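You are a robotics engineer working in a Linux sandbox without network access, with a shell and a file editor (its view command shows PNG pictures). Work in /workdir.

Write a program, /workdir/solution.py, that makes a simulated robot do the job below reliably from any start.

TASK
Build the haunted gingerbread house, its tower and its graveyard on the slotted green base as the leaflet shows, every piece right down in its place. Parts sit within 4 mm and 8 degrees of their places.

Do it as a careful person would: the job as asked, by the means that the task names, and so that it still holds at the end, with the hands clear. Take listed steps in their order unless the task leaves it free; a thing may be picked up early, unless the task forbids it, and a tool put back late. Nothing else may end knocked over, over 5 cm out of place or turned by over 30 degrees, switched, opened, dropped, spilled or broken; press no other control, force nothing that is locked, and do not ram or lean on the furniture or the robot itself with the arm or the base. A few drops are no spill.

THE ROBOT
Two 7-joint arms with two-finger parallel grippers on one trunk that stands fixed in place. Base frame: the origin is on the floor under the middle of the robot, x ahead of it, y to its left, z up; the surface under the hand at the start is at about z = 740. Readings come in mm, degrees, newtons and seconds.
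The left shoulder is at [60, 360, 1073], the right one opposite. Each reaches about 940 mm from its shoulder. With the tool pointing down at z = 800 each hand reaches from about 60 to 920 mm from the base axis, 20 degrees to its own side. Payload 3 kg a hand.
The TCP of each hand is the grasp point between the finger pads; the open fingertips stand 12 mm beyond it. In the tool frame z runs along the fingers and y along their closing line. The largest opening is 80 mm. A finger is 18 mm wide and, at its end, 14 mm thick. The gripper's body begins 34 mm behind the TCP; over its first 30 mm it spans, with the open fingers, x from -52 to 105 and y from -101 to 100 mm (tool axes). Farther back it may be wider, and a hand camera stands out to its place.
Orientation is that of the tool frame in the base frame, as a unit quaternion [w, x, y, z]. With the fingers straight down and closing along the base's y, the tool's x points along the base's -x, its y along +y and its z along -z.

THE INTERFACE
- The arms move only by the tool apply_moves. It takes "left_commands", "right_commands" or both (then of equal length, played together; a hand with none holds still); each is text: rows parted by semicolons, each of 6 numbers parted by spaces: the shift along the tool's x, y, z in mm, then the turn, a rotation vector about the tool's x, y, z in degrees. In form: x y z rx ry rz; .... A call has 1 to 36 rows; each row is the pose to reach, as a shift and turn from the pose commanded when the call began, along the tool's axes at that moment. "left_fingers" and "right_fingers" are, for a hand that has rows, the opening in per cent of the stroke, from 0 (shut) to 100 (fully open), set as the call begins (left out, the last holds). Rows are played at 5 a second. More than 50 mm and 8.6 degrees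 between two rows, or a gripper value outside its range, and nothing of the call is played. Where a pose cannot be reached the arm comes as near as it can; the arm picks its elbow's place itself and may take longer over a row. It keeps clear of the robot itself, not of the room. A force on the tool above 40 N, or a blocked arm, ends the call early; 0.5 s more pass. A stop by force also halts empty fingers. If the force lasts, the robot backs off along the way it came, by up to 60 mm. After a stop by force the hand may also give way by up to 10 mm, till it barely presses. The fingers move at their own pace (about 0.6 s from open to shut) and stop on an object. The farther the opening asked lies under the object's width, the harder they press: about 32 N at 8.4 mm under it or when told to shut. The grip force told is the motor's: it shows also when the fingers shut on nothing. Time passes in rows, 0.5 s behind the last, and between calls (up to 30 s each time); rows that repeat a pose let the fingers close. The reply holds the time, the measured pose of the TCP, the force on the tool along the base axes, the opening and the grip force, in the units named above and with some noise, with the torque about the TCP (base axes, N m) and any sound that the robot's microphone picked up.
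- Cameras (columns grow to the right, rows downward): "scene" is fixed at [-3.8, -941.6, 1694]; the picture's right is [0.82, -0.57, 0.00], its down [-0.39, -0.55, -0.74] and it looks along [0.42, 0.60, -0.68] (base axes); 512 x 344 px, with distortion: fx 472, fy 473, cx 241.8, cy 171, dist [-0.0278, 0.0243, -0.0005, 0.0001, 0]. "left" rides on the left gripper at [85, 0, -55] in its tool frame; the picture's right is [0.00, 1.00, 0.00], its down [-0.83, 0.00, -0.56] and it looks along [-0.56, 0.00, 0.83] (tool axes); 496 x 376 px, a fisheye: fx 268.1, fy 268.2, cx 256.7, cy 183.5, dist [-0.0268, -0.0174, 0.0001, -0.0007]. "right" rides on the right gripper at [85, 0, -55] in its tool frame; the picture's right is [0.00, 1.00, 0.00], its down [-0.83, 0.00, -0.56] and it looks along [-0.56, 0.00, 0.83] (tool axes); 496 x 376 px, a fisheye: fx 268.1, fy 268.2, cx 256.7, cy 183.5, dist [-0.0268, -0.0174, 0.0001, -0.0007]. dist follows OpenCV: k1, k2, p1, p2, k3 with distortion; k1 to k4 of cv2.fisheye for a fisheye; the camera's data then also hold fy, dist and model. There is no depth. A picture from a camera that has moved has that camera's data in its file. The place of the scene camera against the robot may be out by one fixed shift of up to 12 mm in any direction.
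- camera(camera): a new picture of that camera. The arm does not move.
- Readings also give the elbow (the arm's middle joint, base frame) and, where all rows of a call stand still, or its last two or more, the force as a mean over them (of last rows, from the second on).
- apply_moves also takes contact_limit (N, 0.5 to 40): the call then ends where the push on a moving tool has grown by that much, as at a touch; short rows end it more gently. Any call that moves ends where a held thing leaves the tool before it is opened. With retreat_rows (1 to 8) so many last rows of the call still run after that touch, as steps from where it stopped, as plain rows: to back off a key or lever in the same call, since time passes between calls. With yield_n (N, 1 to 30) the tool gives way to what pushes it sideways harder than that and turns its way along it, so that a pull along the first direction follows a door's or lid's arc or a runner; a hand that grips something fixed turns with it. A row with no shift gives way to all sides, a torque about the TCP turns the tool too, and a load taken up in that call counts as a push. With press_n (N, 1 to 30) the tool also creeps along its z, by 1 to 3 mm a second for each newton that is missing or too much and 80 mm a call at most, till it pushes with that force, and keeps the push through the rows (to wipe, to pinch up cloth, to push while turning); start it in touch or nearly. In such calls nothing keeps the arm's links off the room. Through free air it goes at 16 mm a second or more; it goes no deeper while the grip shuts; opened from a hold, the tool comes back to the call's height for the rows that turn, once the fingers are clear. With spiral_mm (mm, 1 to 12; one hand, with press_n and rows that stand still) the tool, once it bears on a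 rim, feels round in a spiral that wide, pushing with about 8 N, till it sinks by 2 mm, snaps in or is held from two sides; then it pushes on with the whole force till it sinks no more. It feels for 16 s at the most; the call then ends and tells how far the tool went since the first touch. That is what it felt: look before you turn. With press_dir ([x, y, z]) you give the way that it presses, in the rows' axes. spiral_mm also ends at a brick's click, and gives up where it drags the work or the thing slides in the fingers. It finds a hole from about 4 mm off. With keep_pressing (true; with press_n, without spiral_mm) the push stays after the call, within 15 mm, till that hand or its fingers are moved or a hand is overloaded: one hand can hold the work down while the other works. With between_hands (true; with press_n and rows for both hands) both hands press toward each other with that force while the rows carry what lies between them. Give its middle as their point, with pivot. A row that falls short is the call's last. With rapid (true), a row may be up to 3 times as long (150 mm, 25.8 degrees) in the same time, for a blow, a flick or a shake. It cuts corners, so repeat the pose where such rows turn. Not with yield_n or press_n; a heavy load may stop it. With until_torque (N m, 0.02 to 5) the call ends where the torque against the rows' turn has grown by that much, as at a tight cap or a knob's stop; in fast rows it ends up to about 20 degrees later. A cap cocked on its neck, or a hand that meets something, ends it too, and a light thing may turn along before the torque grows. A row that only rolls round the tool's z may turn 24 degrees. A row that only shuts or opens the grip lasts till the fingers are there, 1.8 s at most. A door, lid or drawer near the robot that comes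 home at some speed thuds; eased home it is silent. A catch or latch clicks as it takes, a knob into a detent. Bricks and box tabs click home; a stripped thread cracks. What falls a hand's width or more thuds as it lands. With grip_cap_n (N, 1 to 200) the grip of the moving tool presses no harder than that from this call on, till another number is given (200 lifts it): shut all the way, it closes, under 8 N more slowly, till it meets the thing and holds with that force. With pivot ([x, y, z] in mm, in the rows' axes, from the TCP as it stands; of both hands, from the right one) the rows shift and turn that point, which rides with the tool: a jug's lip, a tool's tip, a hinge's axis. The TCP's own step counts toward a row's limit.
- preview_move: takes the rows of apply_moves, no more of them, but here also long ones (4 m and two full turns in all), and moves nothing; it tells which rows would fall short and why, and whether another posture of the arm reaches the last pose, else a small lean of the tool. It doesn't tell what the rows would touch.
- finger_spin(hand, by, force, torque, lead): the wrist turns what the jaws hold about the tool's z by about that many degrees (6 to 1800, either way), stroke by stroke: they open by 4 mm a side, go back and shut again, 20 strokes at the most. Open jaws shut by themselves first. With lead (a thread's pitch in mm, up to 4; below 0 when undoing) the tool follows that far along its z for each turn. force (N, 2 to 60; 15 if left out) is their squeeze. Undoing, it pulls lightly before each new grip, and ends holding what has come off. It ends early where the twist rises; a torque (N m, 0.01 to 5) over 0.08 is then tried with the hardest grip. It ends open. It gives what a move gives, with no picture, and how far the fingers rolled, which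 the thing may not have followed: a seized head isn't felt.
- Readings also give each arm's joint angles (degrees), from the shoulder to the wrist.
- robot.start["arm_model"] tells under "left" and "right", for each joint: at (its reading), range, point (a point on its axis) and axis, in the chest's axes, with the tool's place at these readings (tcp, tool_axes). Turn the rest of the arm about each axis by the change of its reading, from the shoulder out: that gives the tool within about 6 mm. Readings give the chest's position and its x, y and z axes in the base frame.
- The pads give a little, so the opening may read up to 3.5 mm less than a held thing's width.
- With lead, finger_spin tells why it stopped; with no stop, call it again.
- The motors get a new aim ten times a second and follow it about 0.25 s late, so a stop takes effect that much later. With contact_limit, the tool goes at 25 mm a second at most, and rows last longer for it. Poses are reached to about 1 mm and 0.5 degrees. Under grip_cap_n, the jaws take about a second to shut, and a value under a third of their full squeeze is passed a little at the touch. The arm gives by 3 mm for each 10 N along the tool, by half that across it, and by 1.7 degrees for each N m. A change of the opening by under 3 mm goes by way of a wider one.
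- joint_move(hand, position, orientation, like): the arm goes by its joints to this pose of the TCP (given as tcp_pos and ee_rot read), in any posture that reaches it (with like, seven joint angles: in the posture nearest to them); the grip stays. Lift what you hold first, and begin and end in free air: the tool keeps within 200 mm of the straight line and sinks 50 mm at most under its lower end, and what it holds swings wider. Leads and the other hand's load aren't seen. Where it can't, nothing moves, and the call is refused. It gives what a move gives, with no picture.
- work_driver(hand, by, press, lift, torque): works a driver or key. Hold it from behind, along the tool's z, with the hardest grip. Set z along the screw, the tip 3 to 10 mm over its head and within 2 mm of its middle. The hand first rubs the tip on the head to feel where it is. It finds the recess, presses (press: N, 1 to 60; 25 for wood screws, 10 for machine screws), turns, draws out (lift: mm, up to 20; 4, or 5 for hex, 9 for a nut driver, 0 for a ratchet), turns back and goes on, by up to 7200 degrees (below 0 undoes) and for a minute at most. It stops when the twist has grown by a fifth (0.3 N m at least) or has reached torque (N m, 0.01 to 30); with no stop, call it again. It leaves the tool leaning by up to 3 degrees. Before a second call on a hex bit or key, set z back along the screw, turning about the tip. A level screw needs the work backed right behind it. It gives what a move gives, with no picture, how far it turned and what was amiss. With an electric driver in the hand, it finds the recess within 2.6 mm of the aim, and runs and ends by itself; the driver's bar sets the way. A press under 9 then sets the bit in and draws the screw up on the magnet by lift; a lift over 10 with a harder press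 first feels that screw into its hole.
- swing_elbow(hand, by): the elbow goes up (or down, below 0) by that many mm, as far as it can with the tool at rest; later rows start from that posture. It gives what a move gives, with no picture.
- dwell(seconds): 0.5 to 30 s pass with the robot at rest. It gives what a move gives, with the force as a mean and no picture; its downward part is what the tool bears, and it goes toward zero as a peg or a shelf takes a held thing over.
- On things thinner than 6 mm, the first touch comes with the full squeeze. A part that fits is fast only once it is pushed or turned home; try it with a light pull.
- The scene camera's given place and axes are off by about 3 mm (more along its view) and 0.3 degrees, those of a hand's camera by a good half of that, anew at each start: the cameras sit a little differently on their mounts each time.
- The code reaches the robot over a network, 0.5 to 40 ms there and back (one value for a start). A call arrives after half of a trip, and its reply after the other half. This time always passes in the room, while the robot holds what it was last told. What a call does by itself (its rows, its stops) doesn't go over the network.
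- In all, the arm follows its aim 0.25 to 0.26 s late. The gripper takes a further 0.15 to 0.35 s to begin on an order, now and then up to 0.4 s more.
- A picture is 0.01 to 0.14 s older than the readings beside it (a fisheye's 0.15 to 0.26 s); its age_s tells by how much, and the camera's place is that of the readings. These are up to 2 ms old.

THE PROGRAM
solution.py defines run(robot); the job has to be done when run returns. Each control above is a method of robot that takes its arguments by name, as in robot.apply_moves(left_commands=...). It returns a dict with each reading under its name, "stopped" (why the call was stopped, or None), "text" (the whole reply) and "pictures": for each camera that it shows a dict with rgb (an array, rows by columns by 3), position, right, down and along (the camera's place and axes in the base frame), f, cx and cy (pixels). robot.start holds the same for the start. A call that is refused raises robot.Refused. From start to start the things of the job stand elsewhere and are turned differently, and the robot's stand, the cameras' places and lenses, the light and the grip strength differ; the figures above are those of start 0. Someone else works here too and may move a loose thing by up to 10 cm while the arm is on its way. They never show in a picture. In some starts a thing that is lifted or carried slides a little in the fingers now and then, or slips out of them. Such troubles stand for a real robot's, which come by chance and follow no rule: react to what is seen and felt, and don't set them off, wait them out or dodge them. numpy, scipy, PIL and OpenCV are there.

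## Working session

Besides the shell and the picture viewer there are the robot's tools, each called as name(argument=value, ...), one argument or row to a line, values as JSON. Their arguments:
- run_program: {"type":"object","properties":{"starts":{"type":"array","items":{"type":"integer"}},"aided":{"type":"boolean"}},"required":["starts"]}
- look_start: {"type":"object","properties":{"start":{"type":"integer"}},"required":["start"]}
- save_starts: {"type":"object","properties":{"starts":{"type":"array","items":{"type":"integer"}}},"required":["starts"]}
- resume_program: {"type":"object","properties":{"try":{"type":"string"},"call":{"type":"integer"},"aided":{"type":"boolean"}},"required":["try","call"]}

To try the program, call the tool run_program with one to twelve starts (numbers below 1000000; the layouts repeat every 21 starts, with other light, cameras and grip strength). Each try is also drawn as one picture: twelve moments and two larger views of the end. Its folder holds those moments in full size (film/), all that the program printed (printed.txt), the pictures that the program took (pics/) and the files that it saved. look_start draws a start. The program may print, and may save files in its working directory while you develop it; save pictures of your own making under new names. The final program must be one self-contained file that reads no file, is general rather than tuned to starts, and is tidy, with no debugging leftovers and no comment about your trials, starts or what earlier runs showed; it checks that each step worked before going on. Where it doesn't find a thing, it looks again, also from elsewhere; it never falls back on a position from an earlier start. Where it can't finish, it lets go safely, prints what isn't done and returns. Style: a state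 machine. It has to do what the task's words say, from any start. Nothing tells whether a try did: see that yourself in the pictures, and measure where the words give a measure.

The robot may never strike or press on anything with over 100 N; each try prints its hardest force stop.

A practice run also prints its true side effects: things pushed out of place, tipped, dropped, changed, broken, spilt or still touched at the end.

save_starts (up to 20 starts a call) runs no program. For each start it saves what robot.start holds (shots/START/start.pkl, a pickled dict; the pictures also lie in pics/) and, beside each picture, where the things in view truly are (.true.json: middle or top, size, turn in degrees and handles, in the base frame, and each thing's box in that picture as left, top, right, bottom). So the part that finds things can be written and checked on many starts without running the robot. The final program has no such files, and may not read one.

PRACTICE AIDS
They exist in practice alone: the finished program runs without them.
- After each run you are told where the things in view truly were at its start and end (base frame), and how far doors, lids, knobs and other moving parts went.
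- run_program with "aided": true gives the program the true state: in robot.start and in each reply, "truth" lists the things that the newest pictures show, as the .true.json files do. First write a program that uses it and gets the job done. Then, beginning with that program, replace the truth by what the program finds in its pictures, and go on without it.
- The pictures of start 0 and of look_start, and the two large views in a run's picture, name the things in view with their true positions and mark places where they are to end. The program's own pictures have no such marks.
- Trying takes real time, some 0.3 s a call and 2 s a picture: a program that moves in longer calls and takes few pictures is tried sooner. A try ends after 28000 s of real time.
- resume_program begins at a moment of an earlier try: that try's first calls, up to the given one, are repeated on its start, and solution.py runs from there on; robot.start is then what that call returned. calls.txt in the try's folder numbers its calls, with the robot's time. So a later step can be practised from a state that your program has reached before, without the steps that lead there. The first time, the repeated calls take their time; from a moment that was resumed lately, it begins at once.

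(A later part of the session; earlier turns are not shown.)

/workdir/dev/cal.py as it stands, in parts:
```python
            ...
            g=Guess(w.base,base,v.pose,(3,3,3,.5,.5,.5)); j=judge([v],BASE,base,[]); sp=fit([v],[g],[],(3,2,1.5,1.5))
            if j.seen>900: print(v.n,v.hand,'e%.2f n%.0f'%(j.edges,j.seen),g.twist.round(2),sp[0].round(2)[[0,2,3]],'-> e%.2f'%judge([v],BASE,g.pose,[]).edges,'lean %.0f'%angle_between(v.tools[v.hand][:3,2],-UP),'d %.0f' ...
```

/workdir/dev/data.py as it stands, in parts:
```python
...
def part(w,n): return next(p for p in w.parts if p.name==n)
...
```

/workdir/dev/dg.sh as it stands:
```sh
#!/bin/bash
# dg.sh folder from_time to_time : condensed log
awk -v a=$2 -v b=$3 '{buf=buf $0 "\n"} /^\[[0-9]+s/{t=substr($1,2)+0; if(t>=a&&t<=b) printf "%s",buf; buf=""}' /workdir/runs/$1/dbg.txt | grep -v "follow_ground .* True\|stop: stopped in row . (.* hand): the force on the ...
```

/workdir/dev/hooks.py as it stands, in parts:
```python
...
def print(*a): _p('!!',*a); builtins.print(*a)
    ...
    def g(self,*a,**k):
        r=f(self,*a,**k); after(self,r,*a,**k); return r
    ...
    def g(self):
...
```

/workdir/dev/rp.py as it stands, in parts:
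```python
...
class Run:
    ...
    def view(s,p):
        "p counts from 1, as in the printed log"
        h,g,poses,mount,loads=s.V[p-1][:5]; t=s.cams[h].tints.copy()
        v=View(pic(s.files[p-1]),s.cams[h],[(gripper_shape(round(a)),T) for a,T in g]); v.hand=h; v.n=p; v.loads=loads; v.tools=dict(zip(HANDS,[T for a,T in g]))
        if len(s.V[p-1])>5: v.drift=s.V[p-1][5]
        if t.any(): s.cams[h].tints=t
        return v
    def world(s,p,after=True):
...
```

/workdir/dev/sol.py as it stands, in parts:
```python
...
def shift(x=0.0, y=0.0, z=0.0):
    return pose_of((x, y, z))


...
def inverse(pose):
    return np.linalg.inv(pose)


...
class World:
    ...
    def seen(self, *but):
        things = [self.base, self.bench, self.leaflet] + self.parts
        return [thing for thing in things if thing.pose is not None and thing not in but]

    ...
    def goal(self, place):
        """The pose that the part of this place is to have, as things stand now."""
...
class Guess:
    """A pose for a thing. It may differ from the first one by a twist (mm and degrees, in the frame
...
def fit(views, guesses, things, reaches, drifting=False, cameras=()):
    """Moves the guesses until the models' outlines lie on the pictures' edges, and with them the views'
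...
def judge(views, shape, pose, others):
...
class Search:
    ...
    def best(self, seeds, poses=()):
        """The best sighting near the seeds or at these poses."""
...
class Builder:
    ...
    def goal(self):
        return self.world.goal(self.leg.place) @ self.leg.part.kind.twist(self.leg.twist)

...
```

```bash
cd /workdir/dev; for r in 022_start105 022_start108 023_start109 023_start113 023_start117 023_start121 023_start124 023_start125 023_start129; do echo == $r; awk '/plan roof/{r=1} r&&/release|measure_seat/{print} /\] check/{r=0} /plan chimney.*step 6/{p=1} /plan pumpkin/{p=0} p' /workdir/runs/$r/dbg.txt | grep -v "follow_ground\|\] lift\|\] pick\|\] carry\|\] insert\|\] check" | sed 's/-0\.0,/0,/g; s/ 0\.0,/ 0,/g; s/, /,/g; s/^ *//; s/ cpu[0-9.]*//; s/stopped in row/row/; s/(.* hand): the force on the tool changed.*F /F /' | cut -c1-130; done
```

```text
== 022_start105
release [0,0.6,0.6,0,-0.1,0.3] F [0.1,-0.3,0.4] gap 21.7 lean 1
measure_seat roof p46 True [-0.2,0.1,-0.4,0.2,0.3,-0.1] e0.88 n962 w1.17 
[506s c270 p61] plan chimney right cost 0.0 w22 lean 0 -> roof chimney step 6
confirm chimney p62 True [0.3,0.6,-0.1,0,0,0.5] e0.79 n254 w0.91 
confirm roof p64 True [0.1,0.8,0.2,-0.1,0.2,0.2] e0.77 n797 w1.04 
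measure_load chimney p64 True [-0.8,1.1,1.5,6.2,0.6,0.6] e0.76 n324  
stop: row 4 F [0.3,0.2,0.4]  []
stop: row 1 (right hand): it sank and bears again,or is held fro F [1.0,0.3,1.1] spiral [[-2.7,-1.1,-7.9]]
stop: None F [-0.3,-0.3,5.9] press []
release [-1.5,1.6,3.8,0.1,-0.1,-0.1] F [-0.3,-0.3,5.9] gap 21.0 lean 6
measure_seat chimney p66 True [0.5,-2.4,-3.6,0.4,0,0.4] e0.56 n315 w0.76 
== 022_start108
release [0.2,-0.9,0.2,-0.3,-0.4,-0.0] F [-0.5,0.4,1.2] gap 21.7 lean 10
measure_seat roof p75 True [-0.1,0,0.1,0.2,0.1,0.1] e0.84 n933 w1.08 
[757s c419 p90] plan chimney right cost 0.0 w22 lean 0 -> roof chimney step 6
confirm chimney p91 True [0.1,0,-0.1,-0.2,0.1,-0.1] e0.88 n223 w0.92 
confirm roof p93 True [0.8,-3.1,0.1,-0.2,-0.8,-0.0] e0.57 n847 w0.86 
measure_load chimney p93 True [1.4,0.1,0.6,-1.4,-0.4,-0.2] e0.93 n352  
stop: row 5 F [-0.5,0.3,1.1]  []
stop: row 1 (right hand): it sank and bears again,or is held fro F [0.0,-0.1,1.0] spiral [[1.0,0.7,-9.3]]
release [2.4,0.5,1.7,0.2,-0.6,-0.0] F [0.0,-0.1,1.0] gap 21.0 lean 2
measure_seat chimney p95 True [-1.7,0.1,-1.5,-0.3,0.7,0.4] e0.75 n308 w0.66 
== 023_start109
release [0.8,-0.8,0.5,-0.1,0,0.1] F [-0.4,0.8,-0.1] gap 21.9 lean 30
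measure_seat roof p89 True [-0.3,0.8,-0.5,0,0.3,-0.3] e0.82 n1157 w1.20 
[1301s c548 p104] plan chimney right cost 0.1 w22 lean 10 -> roof chimney step 6
confirm chimney p105 True [0,-0.4,-0.2,-0.1,0,-0.1] e0.93 n262 w1.06 
confirm roof p107 True [-1.2,-0.8,0,0.2,-0.1,0.2] e0.90 n893 w1.15 
measure_load chimney p107 True [0,-0.8,0.8,-9.2,0,-0.0] e0.77 n354  
stop: row 9 F [-0.6,0,0.4]  []
stop: None F [-0.9,-0.9,6.2] press []
release [-0.6,0.3,2.5,0,0.2,-0.3] F [-0.9,-0.9,6.2] gap 21.4 lean 19
measure_seat chimney p109 True [0,1.0,-2.2,-0.9,-0.2,0.3] e0.65 n301 w0.85 
== 023_start113
release [0.4,-0.2,0.6,0,-0.2,-0.3] F [0.7,-1.1,-0.2] gap 22.1 lean 10
measure_seat roof p44 True [0.0,0.7,-0.1,-0.2,-0.2,0.3] e0.88 n1142 w1.26 
[549s c297 p68] plan chimney left cost 0.0 w22 lean 0 -> roof chimney step 6
confirm chimney p69 True [0.0,-1.0,-0.2,-0.1,0,1.0] e0.92 n256 w1.03 
confirm roof p71 True [-1.7,-0.7,0.4,-0.1,0.2,0.1] e0.83 n822 w1.19 
measure_load chimney p71 True [-1.7,0.4,0.5,-7.9,0.2,-1.1] e0.79 n308  
stop: row 5 F [0.0,-0.6,0.2]  []
stop: row 1 (left hand): it sank and bears again,or is held from F [0.3,-0.6,1.2] spiral [[2.6,2.6,-7.3]]
stop: None F [-1.2,1.0,5.5] press []
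release [-4.1,-2.3,2.7,0.1,0.6,-0.0] F [-1.2,1.0,5.5] gap 21.0 lean 8
measure_seat chimney p75 False [1.1,1.5,-1.2,0.3,-0.8,-0.4] e0.81 n693 w1.08 
!! check: the chimney does not sit right
[624s c334 p75] plan chimney right cost 0.0 w22 lean 0 -> roof chimney step 6
confirm chimney p76 False [0.0,0,0,0,0,0.0] e0.63 n215 w0.41 
search chimney p78 True ([713.3,34.7,895.3],0,False) e0.46 n208 w0.58 
search chimney p79 True ([713.5,34.5,895.0],1,False) e0.65 n399 w0.77 
[649s c347 p79] find
[649s c347 p79] plan chimney right cost 0.0 w22 lean 1 -> roof chimney step 6
confirm chimney p80 True [-0.1,0.4,-0.2,0,0,-0.0] e0.98 n220 w1.08 
confirm roof p82 True [1.4,-3.1,0.3,0.2,-0.4,0.2] e0.86 n795 w1.08 
measure_load chimney p82 True [-0.1,0.7,0.4,-0.2,0.7,-0.1] e0.91 n341  
stop: row 9 F [-0.5,-0.3,0.3]  []
release [0.3,0.1,1.5,0.1,0.1,0.0] F [-0.5,-0.3,0.3] gap 20.9 lean 1
measure_seat chimney p84 True [0.2,-0.4,-1.3,0.3,-0.1,-0.1] e0.66 n299 w0.77 
== 023_start117
release [0.5,-1.1,0,0,-0.1,-0.1] F [-0.2,-0.3,0.6] gap 21.9 lean 0
measure_seat roof p45 True [0.2,-0.9,0.1,0.3,0.1,-0.0] e0.90 n990 w1.18 
[595s c293 p62] plan chimney right cost 0.0 w22 lean 0 -> roof chimney step 6
confirm chimney p63 True [-1.0,0.9,0,-0.1,-0.1,-1.2] e0.99 n262 w1.11 
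confirm roof p65 True [0.0,0,0.2,0.3,0.1,-0.1] e0.85 n788 w1.14 
measure_load chimney p65 True [0.3,0.3,0.2,0.4,0,0.1] e0.86 n347  
stop: row 9 F [-0.5,-1.0,0.8]  []
release [-0.3,1.4,1.5,0.1,-0.1,-0.1] F [-0.5,-1.0,0.8] gap 21.6 lean 1
measure_seat chimney p67 True [-0.1,-0.4,-1.3,-0.5,0.1,0.1] e0.70 n310 w0.87 
== 023_start121
release [0.5,-1.4,-0.2,0,-0.3,0.1] F [-1.0,-0.2,4.1] gap 22.0 lean 21
measure_seat roof p72 True [-0.2,0,0.3,0.1,-0.1,0.1] e0.91 n1178 w1.31 
[747s c395 p87] plan chimney right cost 6.2 w22 lean 24 -> roof chimney step 6
confirm chimney p88 True [0.6,-0.3,1.6,0.2,1.5,2.0] e0.74 n232 w0.84 
confirm roof p90 True [-0.8,0.2,0.4,-0.4,-0.5,-0.1] e0.90 n658 w1.22 
measure_load chimney p90 True [0.5,-0.2,-2.3,-1.4,-0.5,0.0] e0.91 n224  
stop: row 9 F [0.0,-0.6,1.1]  []
release [-0.4,0.2,1.5,-0.3,-0.1,0.0] F [0.0,-0.6,1.1] gap 21.6 lean 59
measure_seat chimney p92 True [1.0,-0.3,-0.7,0.4,0.2,0.2] e0.81 n336 w1.08 
== 023_start124
release [-0.7,0.3,0.6,0.2,-0.2,0.2] F [-0.4,-0.2,0.6] gap 21.7 lean 10
measure_seat roof p68 True [0.6,-0.1,-0.3,-0.3,0,-0.1] e0.94 n1182 w1.32 
[790s c395 p87] plan chimney right cost 0.1 w22 lean 10 -> roof chimney step 6
confirm chimney p88 True [-0.3,-0.1,0,-0.1,0.1,-0.1] e0.88 n270 w1.02 
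confirm roof p90 True [-0.3,0,0.2,0.2,0.1,-0.0] e0.92 n852 w1.15 
measure_load chimney p90 True [0.0,-0.3,-2.3,0.3,-0.9,0.1] e0.91 n356  
stop: row 9 F [-1.3,-0.5,1.3]  []
release [-0.1,-0.2,0.8,0.2,0,0.0] F [-1.3,-0.5,1.3] gap 21.2 lean 9
measure_seat chimney p92 True [0.5,0,-0.4,0,0.2,-0.2] e0.82 n323 w1.06 
== 023_start125
release [-0.1,-0.6,0.2,0,0.1,0.3] F [0.2,0,0.2] gap 21.7 lean 28
measure_seat roof p48 True [0.1,0.1,-0.1,-0.2,-0.1,-0.4] e0.85 n1147 w1.23 
[570s c290 p63] plan chimney right cost 0.1 w22 lean 10 -> roof chimney step 6
confirm chimney p64 True [1.0,-0.6,0,0,0,0.7] e0.86 n241 w0.90 
confirm roof p66 True [-0.8,0.3,0.1,-0.5,0,0.1] e0.81 n783 w1.10 
measure_load chimney p66 True [-0.4,-1.1,0.2,0.3,0.3,0.1] e0.92 n294  
stop: row 8 F [0.0,-0.4,0.0]  []
release [-0.1,0.2,1.5,0,-0.2,-0.1] F [0.0,-0.4,0.0] gap 21.0 lean 10
measure_seat chimney p68 True [0.0,-0.8,-1.3,-0.1,0.1,-0.4] e0.80 n310 w0.98 
== 023_start129
release [0.2,-1.4,0.7,-0.1,-0.2,0.2] F [0.3,-0.1,0.0] gap 21.6 lean 10
measure_seat roof p71 True [-0.1,0.5,-0.3,0.1,-0.2,0.2] e0.86 n954 w1.09 
[757s c384 p86] plan chimney right cost 0.0 w22 lean 0 -> roof chimney step 6
confirm chimney p87 True [-0.1,-0.1,-0.1,0,0.1,-0.2] e0.86 n229 w0.94 
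confirm roof p89 True [0.4,-0.6,0.4,-0.3,-0.3,-0.2] e0.45 n808 w0.74 
measure_load chimney p89 True [0,0.4,-0.3,-0.1,0,0.2] e0.84 n346  
stop: row 4 F [-0.8,-0.2,0.8]  []
stop: None F [0.0,-3.1,7.0] spiral [[0.8,0.7,0.0]]
!! insert: the chimney stopped 11 mm short
[811s c407 p89] recover
confirm roof p91 True [-0.4,-0.4,0.3,0.1,0.1,-0.2] e0.46 n815 w0.73 
measure_load chimney p91 True [0.1,0.4,-0.4,0.2,-0.2,0.0] e0.83 n344  
stop: row 4 F [-0.5,0.4,1.8]  []
stop: None F [0.0,0.2,9.2] spiral [[-0.5,-0.4,-0.1]]
!! insert: the chimney stopped 11 mm short
[841s c421 p91] recover
confirm roof p93 True [-0.1,-4.1,0.1,-0.5,0.6,0.0] e0.71 n847 w0.98 
measure_load chimney p93 True [0.1,0,0.8,-0.4,-5.8,-0.0] e0.75 n307  
stop: row 9 F [0.0,-0.5,0.8]  []
stop: None F [0.2,-0.9,5.8] press []
release [-0.4,0,3.0,-0.1,0.2,0.2] F [0.2,-0.9,5.8] gap 21.0 lean 6
measure_seat chimney p95 True [-1.8,0,-2.7,-0.2,-0.5,-0.3] e0.65 n319 w0.90 
```

```bash
cd /workdir/dev; export OMP_NUM_THREADS=1; cat > track.py <<'E'
from rp import *
R=Run(sys.argv[1]); name=sys.argv[2].replace('_',' '); a,b=int(sys.argv[3]),int(sys.argv[4])
for p in range(a,b+1):
    v=R.view(p); w=R.world(p,False); t=part(w,name); pl=next(q for q in w.places if q.kind==name); g=w.goal(pl); best=None
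    for dy in (0,7,14,21,-7):
        G=Guess(t,g@shift(y=dy),g,(1,3,1,.5,.5,1)); fit([v],[G],w.seen(t),(4,3,2,1.5)); J=judge([v],t.shape,G.pose,w.seen(t))
        if best is None or J.edges>best[0].edges: best=J,G.pose
    st=next(l for l in R.L if l[2]>=p)
    if best[0].seen>150 and best[0].edges>.55: print(p,st[0],'c%d'%st[1],v.hand,(inverse(g)@best[1])[:3,3].round(1),'e%.2f n%.0f'%(best[0].edges,best[0].seen))
E
python track.py 023_start129 roof 71 93 > /tmp/a.txt & python track.py 023_start117 roof 64 125 > /tmp/b.txt; wait; cat /tmp/a.txt; echo; cat /tmp/b.txt; grep "\] plan" /workdir/runs/023_start129/dbg.txt | sed -n 9,13p | cut -c1-120;  grep "\] plan" /workdir/runs/023_start117/dbg.txt | sed -n '10,40p' | cut -c1-120
```

```text
71 check c307 right [-0.3  0.6  0.4] e0.88 n589
73 carry c324 right [-1.1  9.6  1.1] e0.98 n641
74 carry c324 left [ 0.4 11.8 -0.6] e0.83 n240
75 check c335 left [ 0.4 12.1 -0.7] e0.86 n239
76 check c335 right [-0.7  9.3  0.6] e0.98 n523
78 carry c350 right [-0.8  8.2  1.2] e0.72 n431
79 carry c350 left [-0.6  9.9  0.1] e0.91 n282
80 check c361 left [-0.5  9.6  0.3] e0.89 n297
81 check c361 right [-0.9  8.   1. ] e0.78 n355
83 carry c375 right [-1.6  9.3  0.3] e0.87 n567
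84 carry c375 left [-1.2  7.8 -0.1] e0.87 n345
85 check c384 left [-1.2  7.8 -0.1] e0.89 n345
86 check c384 right [-1.4  9.3  0.5] e0.96 n467
88 carry c398 right [-1.1  9.3  0.7] e0.95 n450
89 carry c398 left [ 0.   7.1 -0.3] e0.77 n280
90 carry c412 right [-0.7 11.3  0.3] e0.92 n445
91 carry c412 left [ 0.6  7.6 -0.4] e0.80 n277
92 carry c426 right [-0.3  8.   0.5] e0.91 n525
93 carry c426 left [ 1.2  8.5 -0.3] e0.83 n307

64 carry c309 right [ 1.  -2.1  0.1] e0.94 n512
65 carry c309 left [ 0.7 -1.7  0.2] e0.74 n276
66 check c320 left [ 0.7 -1.9 -0.1] e0.79 n258
67 check c320 right [ 1.3 -2.8 -0.2] e0.95 n469
74 carry c362 right [ 1.  -2.5 -0.1] e0.98 n508
75 carry c362 left [ 0.1 -2.4  0.3] e0.91 n401
76 carry c368 right [ 1.1 -2.7  0.7] e0.98 n861
77 carry c368 left [ 0.3 -1.9  0.7] e0.75 n321
79 carry c373 left [ 0.3 -3.8  0.3] e0.64 n362
80 check c385 left [1.5 0.  1.2] e0.71 n364
83 carry c401 right [ 1.  -2.8 -0.1] e0.99 n504
84 carry c401 left [ 0.1 -2.8  0.2] e0.92 n401
85 check c412 left [-0.1 -2.5 -0. ] e0.92 n402
86 check c412 right [ 1.1 -3.  -0.3] e1.00 n461
88 find c431 right [ 0.8 -3.   0.6] e0.83 n203
89 find c431 right [ 1.1 -1.5  1.6] e0.90 n375
91 find c431 right [ 1.  -2.8 -0. ] e1.00 n175
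99 check c476 right [-0.   0.5 -0.3] e0.91 n160
102 carry c493 left [-0.2 -3.6 -1.2] e0.81 n344
103 check c508 left [ 0.1 -3.7 -1.5] e0.85 n342
104 check c508 right [ 1.  -1.4  0.3] e0.85 n160
105 check c508 right [ 0.7 -2.   0.8] e0.91 n262
107 carry c524 left [ 1.1 -2.4  0.5] e0.98 n625
109 check c535 left [ 0.8 -2.5  0.7] e0.99 n507
110 check c535 right [ 0.7 -1.2  0.9] e0.79 n165
112 carry c549 left [ 0.2 -2.6  0.7] e0.71 n199
113 carry c549 right [ 0.6 -1.5  0.2] e0.92 n165
115 carry c554 right [ 0.6 -2.1  0.6] e1.00 n202
117 check c573 right [ 0.5 -1.9  0.6] e1.00 n201
120 find c588 left [-1.  -3.9 -1.2] e0.96 n191
121 find c588 left [0.2 0.6 0.7] e0.78 n192
125 carry c604 left [ 0.4 -3.3  0.6] e0.76 n197
[569s c283 p66 cpu0.6] plan roof right cost 0.1 w22 lean 4 -> base roof step 4
[609s c307 p71 cpu1.2] plan wide drum right cost 2.4 w40 lean 45 -> base wide drum step 5
[661s c335 p76 cpu5.8] plan slim drum right cost 7.5 w32 lean 34 -> wide drum slim drum step 5
[716s c361 p81 cpu1.2] plan spire right cost 0.3 w42 lean 15 -> slim drum spire step 6
[757s c384 p86 cpu0.7] plan chimney right cost 0.0 w22 lean 0 -> roof chimney step 6
[638s c320 p67 cpu6.6] plan pumpkin right cost 8.7 w29 lean 3 -> bench spire step 0
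[692s c346 p72 cpu3.2] plan pumpkin right cost 3.8 w29 lean 30 -> base pumpkin step 7
[785s c385 p81 cpu3.0] plan pumpkin right cost 3.8 w29 lean 30 -> base pumpkin step 7
[828s c412 p86 cpu2.2] plan ghost right cost 0.7 w25 lean 15 -> base ghost step 7
[881s c431 p91 cpu10.3] plan ghost left cost 11.4 w29 lean 6 -> air ghost step 0
[1014s c476 p99 cpu2.2] plan ghost right cost 0.7 w25 lean 15 -> base ghost step 7
[1078s c508 p105 cpu0.8] plan tree left cost 0.7 w7 lean 30 -> base tree step 7
[1123s c535 p110 cpu2.3] plan gravestone left cost 3.6 w26 lean 20 -> base gravestone step 8
[1265s c588 p123 cpu2.4] plan gravestone left cost 3.7 w26 lean 20 -> base gravestone step 8
[1322s c615 p128 cpu5.8] plan gravestone left cost 8.0 w7 lean 0 -> bench tree step 0
[1375s c642 p133 cpu1.7] plan gravestone left cost 5.0 w7 lean 60 -> base gravestone step 8
[1443s c676 p140 cpu1.6] plan gravestone left cost 5.0 w7 lean 60 -> base gravestone step 8
[1485s c703 p145 cpu0.7] plan
[1555s c737 p155 cpu1.3] plan
[1675s c782 p169 cpu0.7] plan
[1746s c815 p179 cpu1.2] plan
```

```bash
cd /workdir/dev; export OMP_NUM_THREADS=1; ./dg.sh 023_start129 600 665 150; sed -n 305,336p /workdir/runs/023_start129/calls.txt | tr '\n' ';'; python rp.py 023_start129 71,72,73,74,75,76 - x
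```

```text
release [0.2,-1.4,0.7,-0.1,-0.2,0.2] F [0.3,-0.1,0.0] gap 21.6 lean 10
[608s c304 p69] insert
measure_seat roof p71 True [-0.1,0.5,-0.3,0.1,-0.2,0.2] e0.86 n954 w1.09 
[609s c307 p71] check
[609s c307 p71] plan wide drum right cost 2.4 w40 lean 45 -> base wide drum step 5
confirm wide drum p72 True [-1.1,-0.4,0,0,0,0.0] e1.00 n286 w1.05 faced 60.0
[627s c317 p72] pick
measure_load wide drum p74 True [-2.4,0.3,0.3,-0.1,1.4,1.6] e0.74 n495  faced 11.4
[649s c324 p74] carry
release [-0.4,-0.3,0.9,-0.1,0.2,-0.3] F [0.5,-0.9,0.2] gap 39.1 lean 46
[660s c332 p74] insert
measure_seat wide drum p76 True [0.3,0.4,-0.9,-0.4,-0.1,3.3] e0.90 n390 w1.27 faced 11.2
[661s c335 p76] check
[661s c335 p76] plan slim drum right cost 7.5 w32 lean 34 -> wide drum slim drum step 5
305 609.4 s dwell;306 609.4 s camera;307 609.4 s camera;308 615.5 s apply_moves;309 619.1 s apply_moves;310 620.1 s dwell;311 620.1 s camera;312 621.4 s apply_moves;313 623.1 s apply_moves;314 623.9 s apply_moves;315 624.6 s apply_moves;316 625.3 s apply_moves;317 627.0 s apply_moves;318 628.4 s apply_moves;319 636.5 s apply_moves;320 643.2 s apply_moves;321 648.2 s apply_moves;322 649.2 s dwell;323 649.2 s camera;324 649.2 s camera;325 651.1 s apply_moves;326 652.2 s apply_moves;327 653.0 s apply_moves;328 653.8 s apply_moves;329 654.5 s apply_moves;330 656.9 s apply_moves;331 658.2 s apply_moves;332 659.8 s apply_moves;333 660.8 s dwell;334 660.8 s camera;335 660.8 s camera;336 671.9 s apply_moves;
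```

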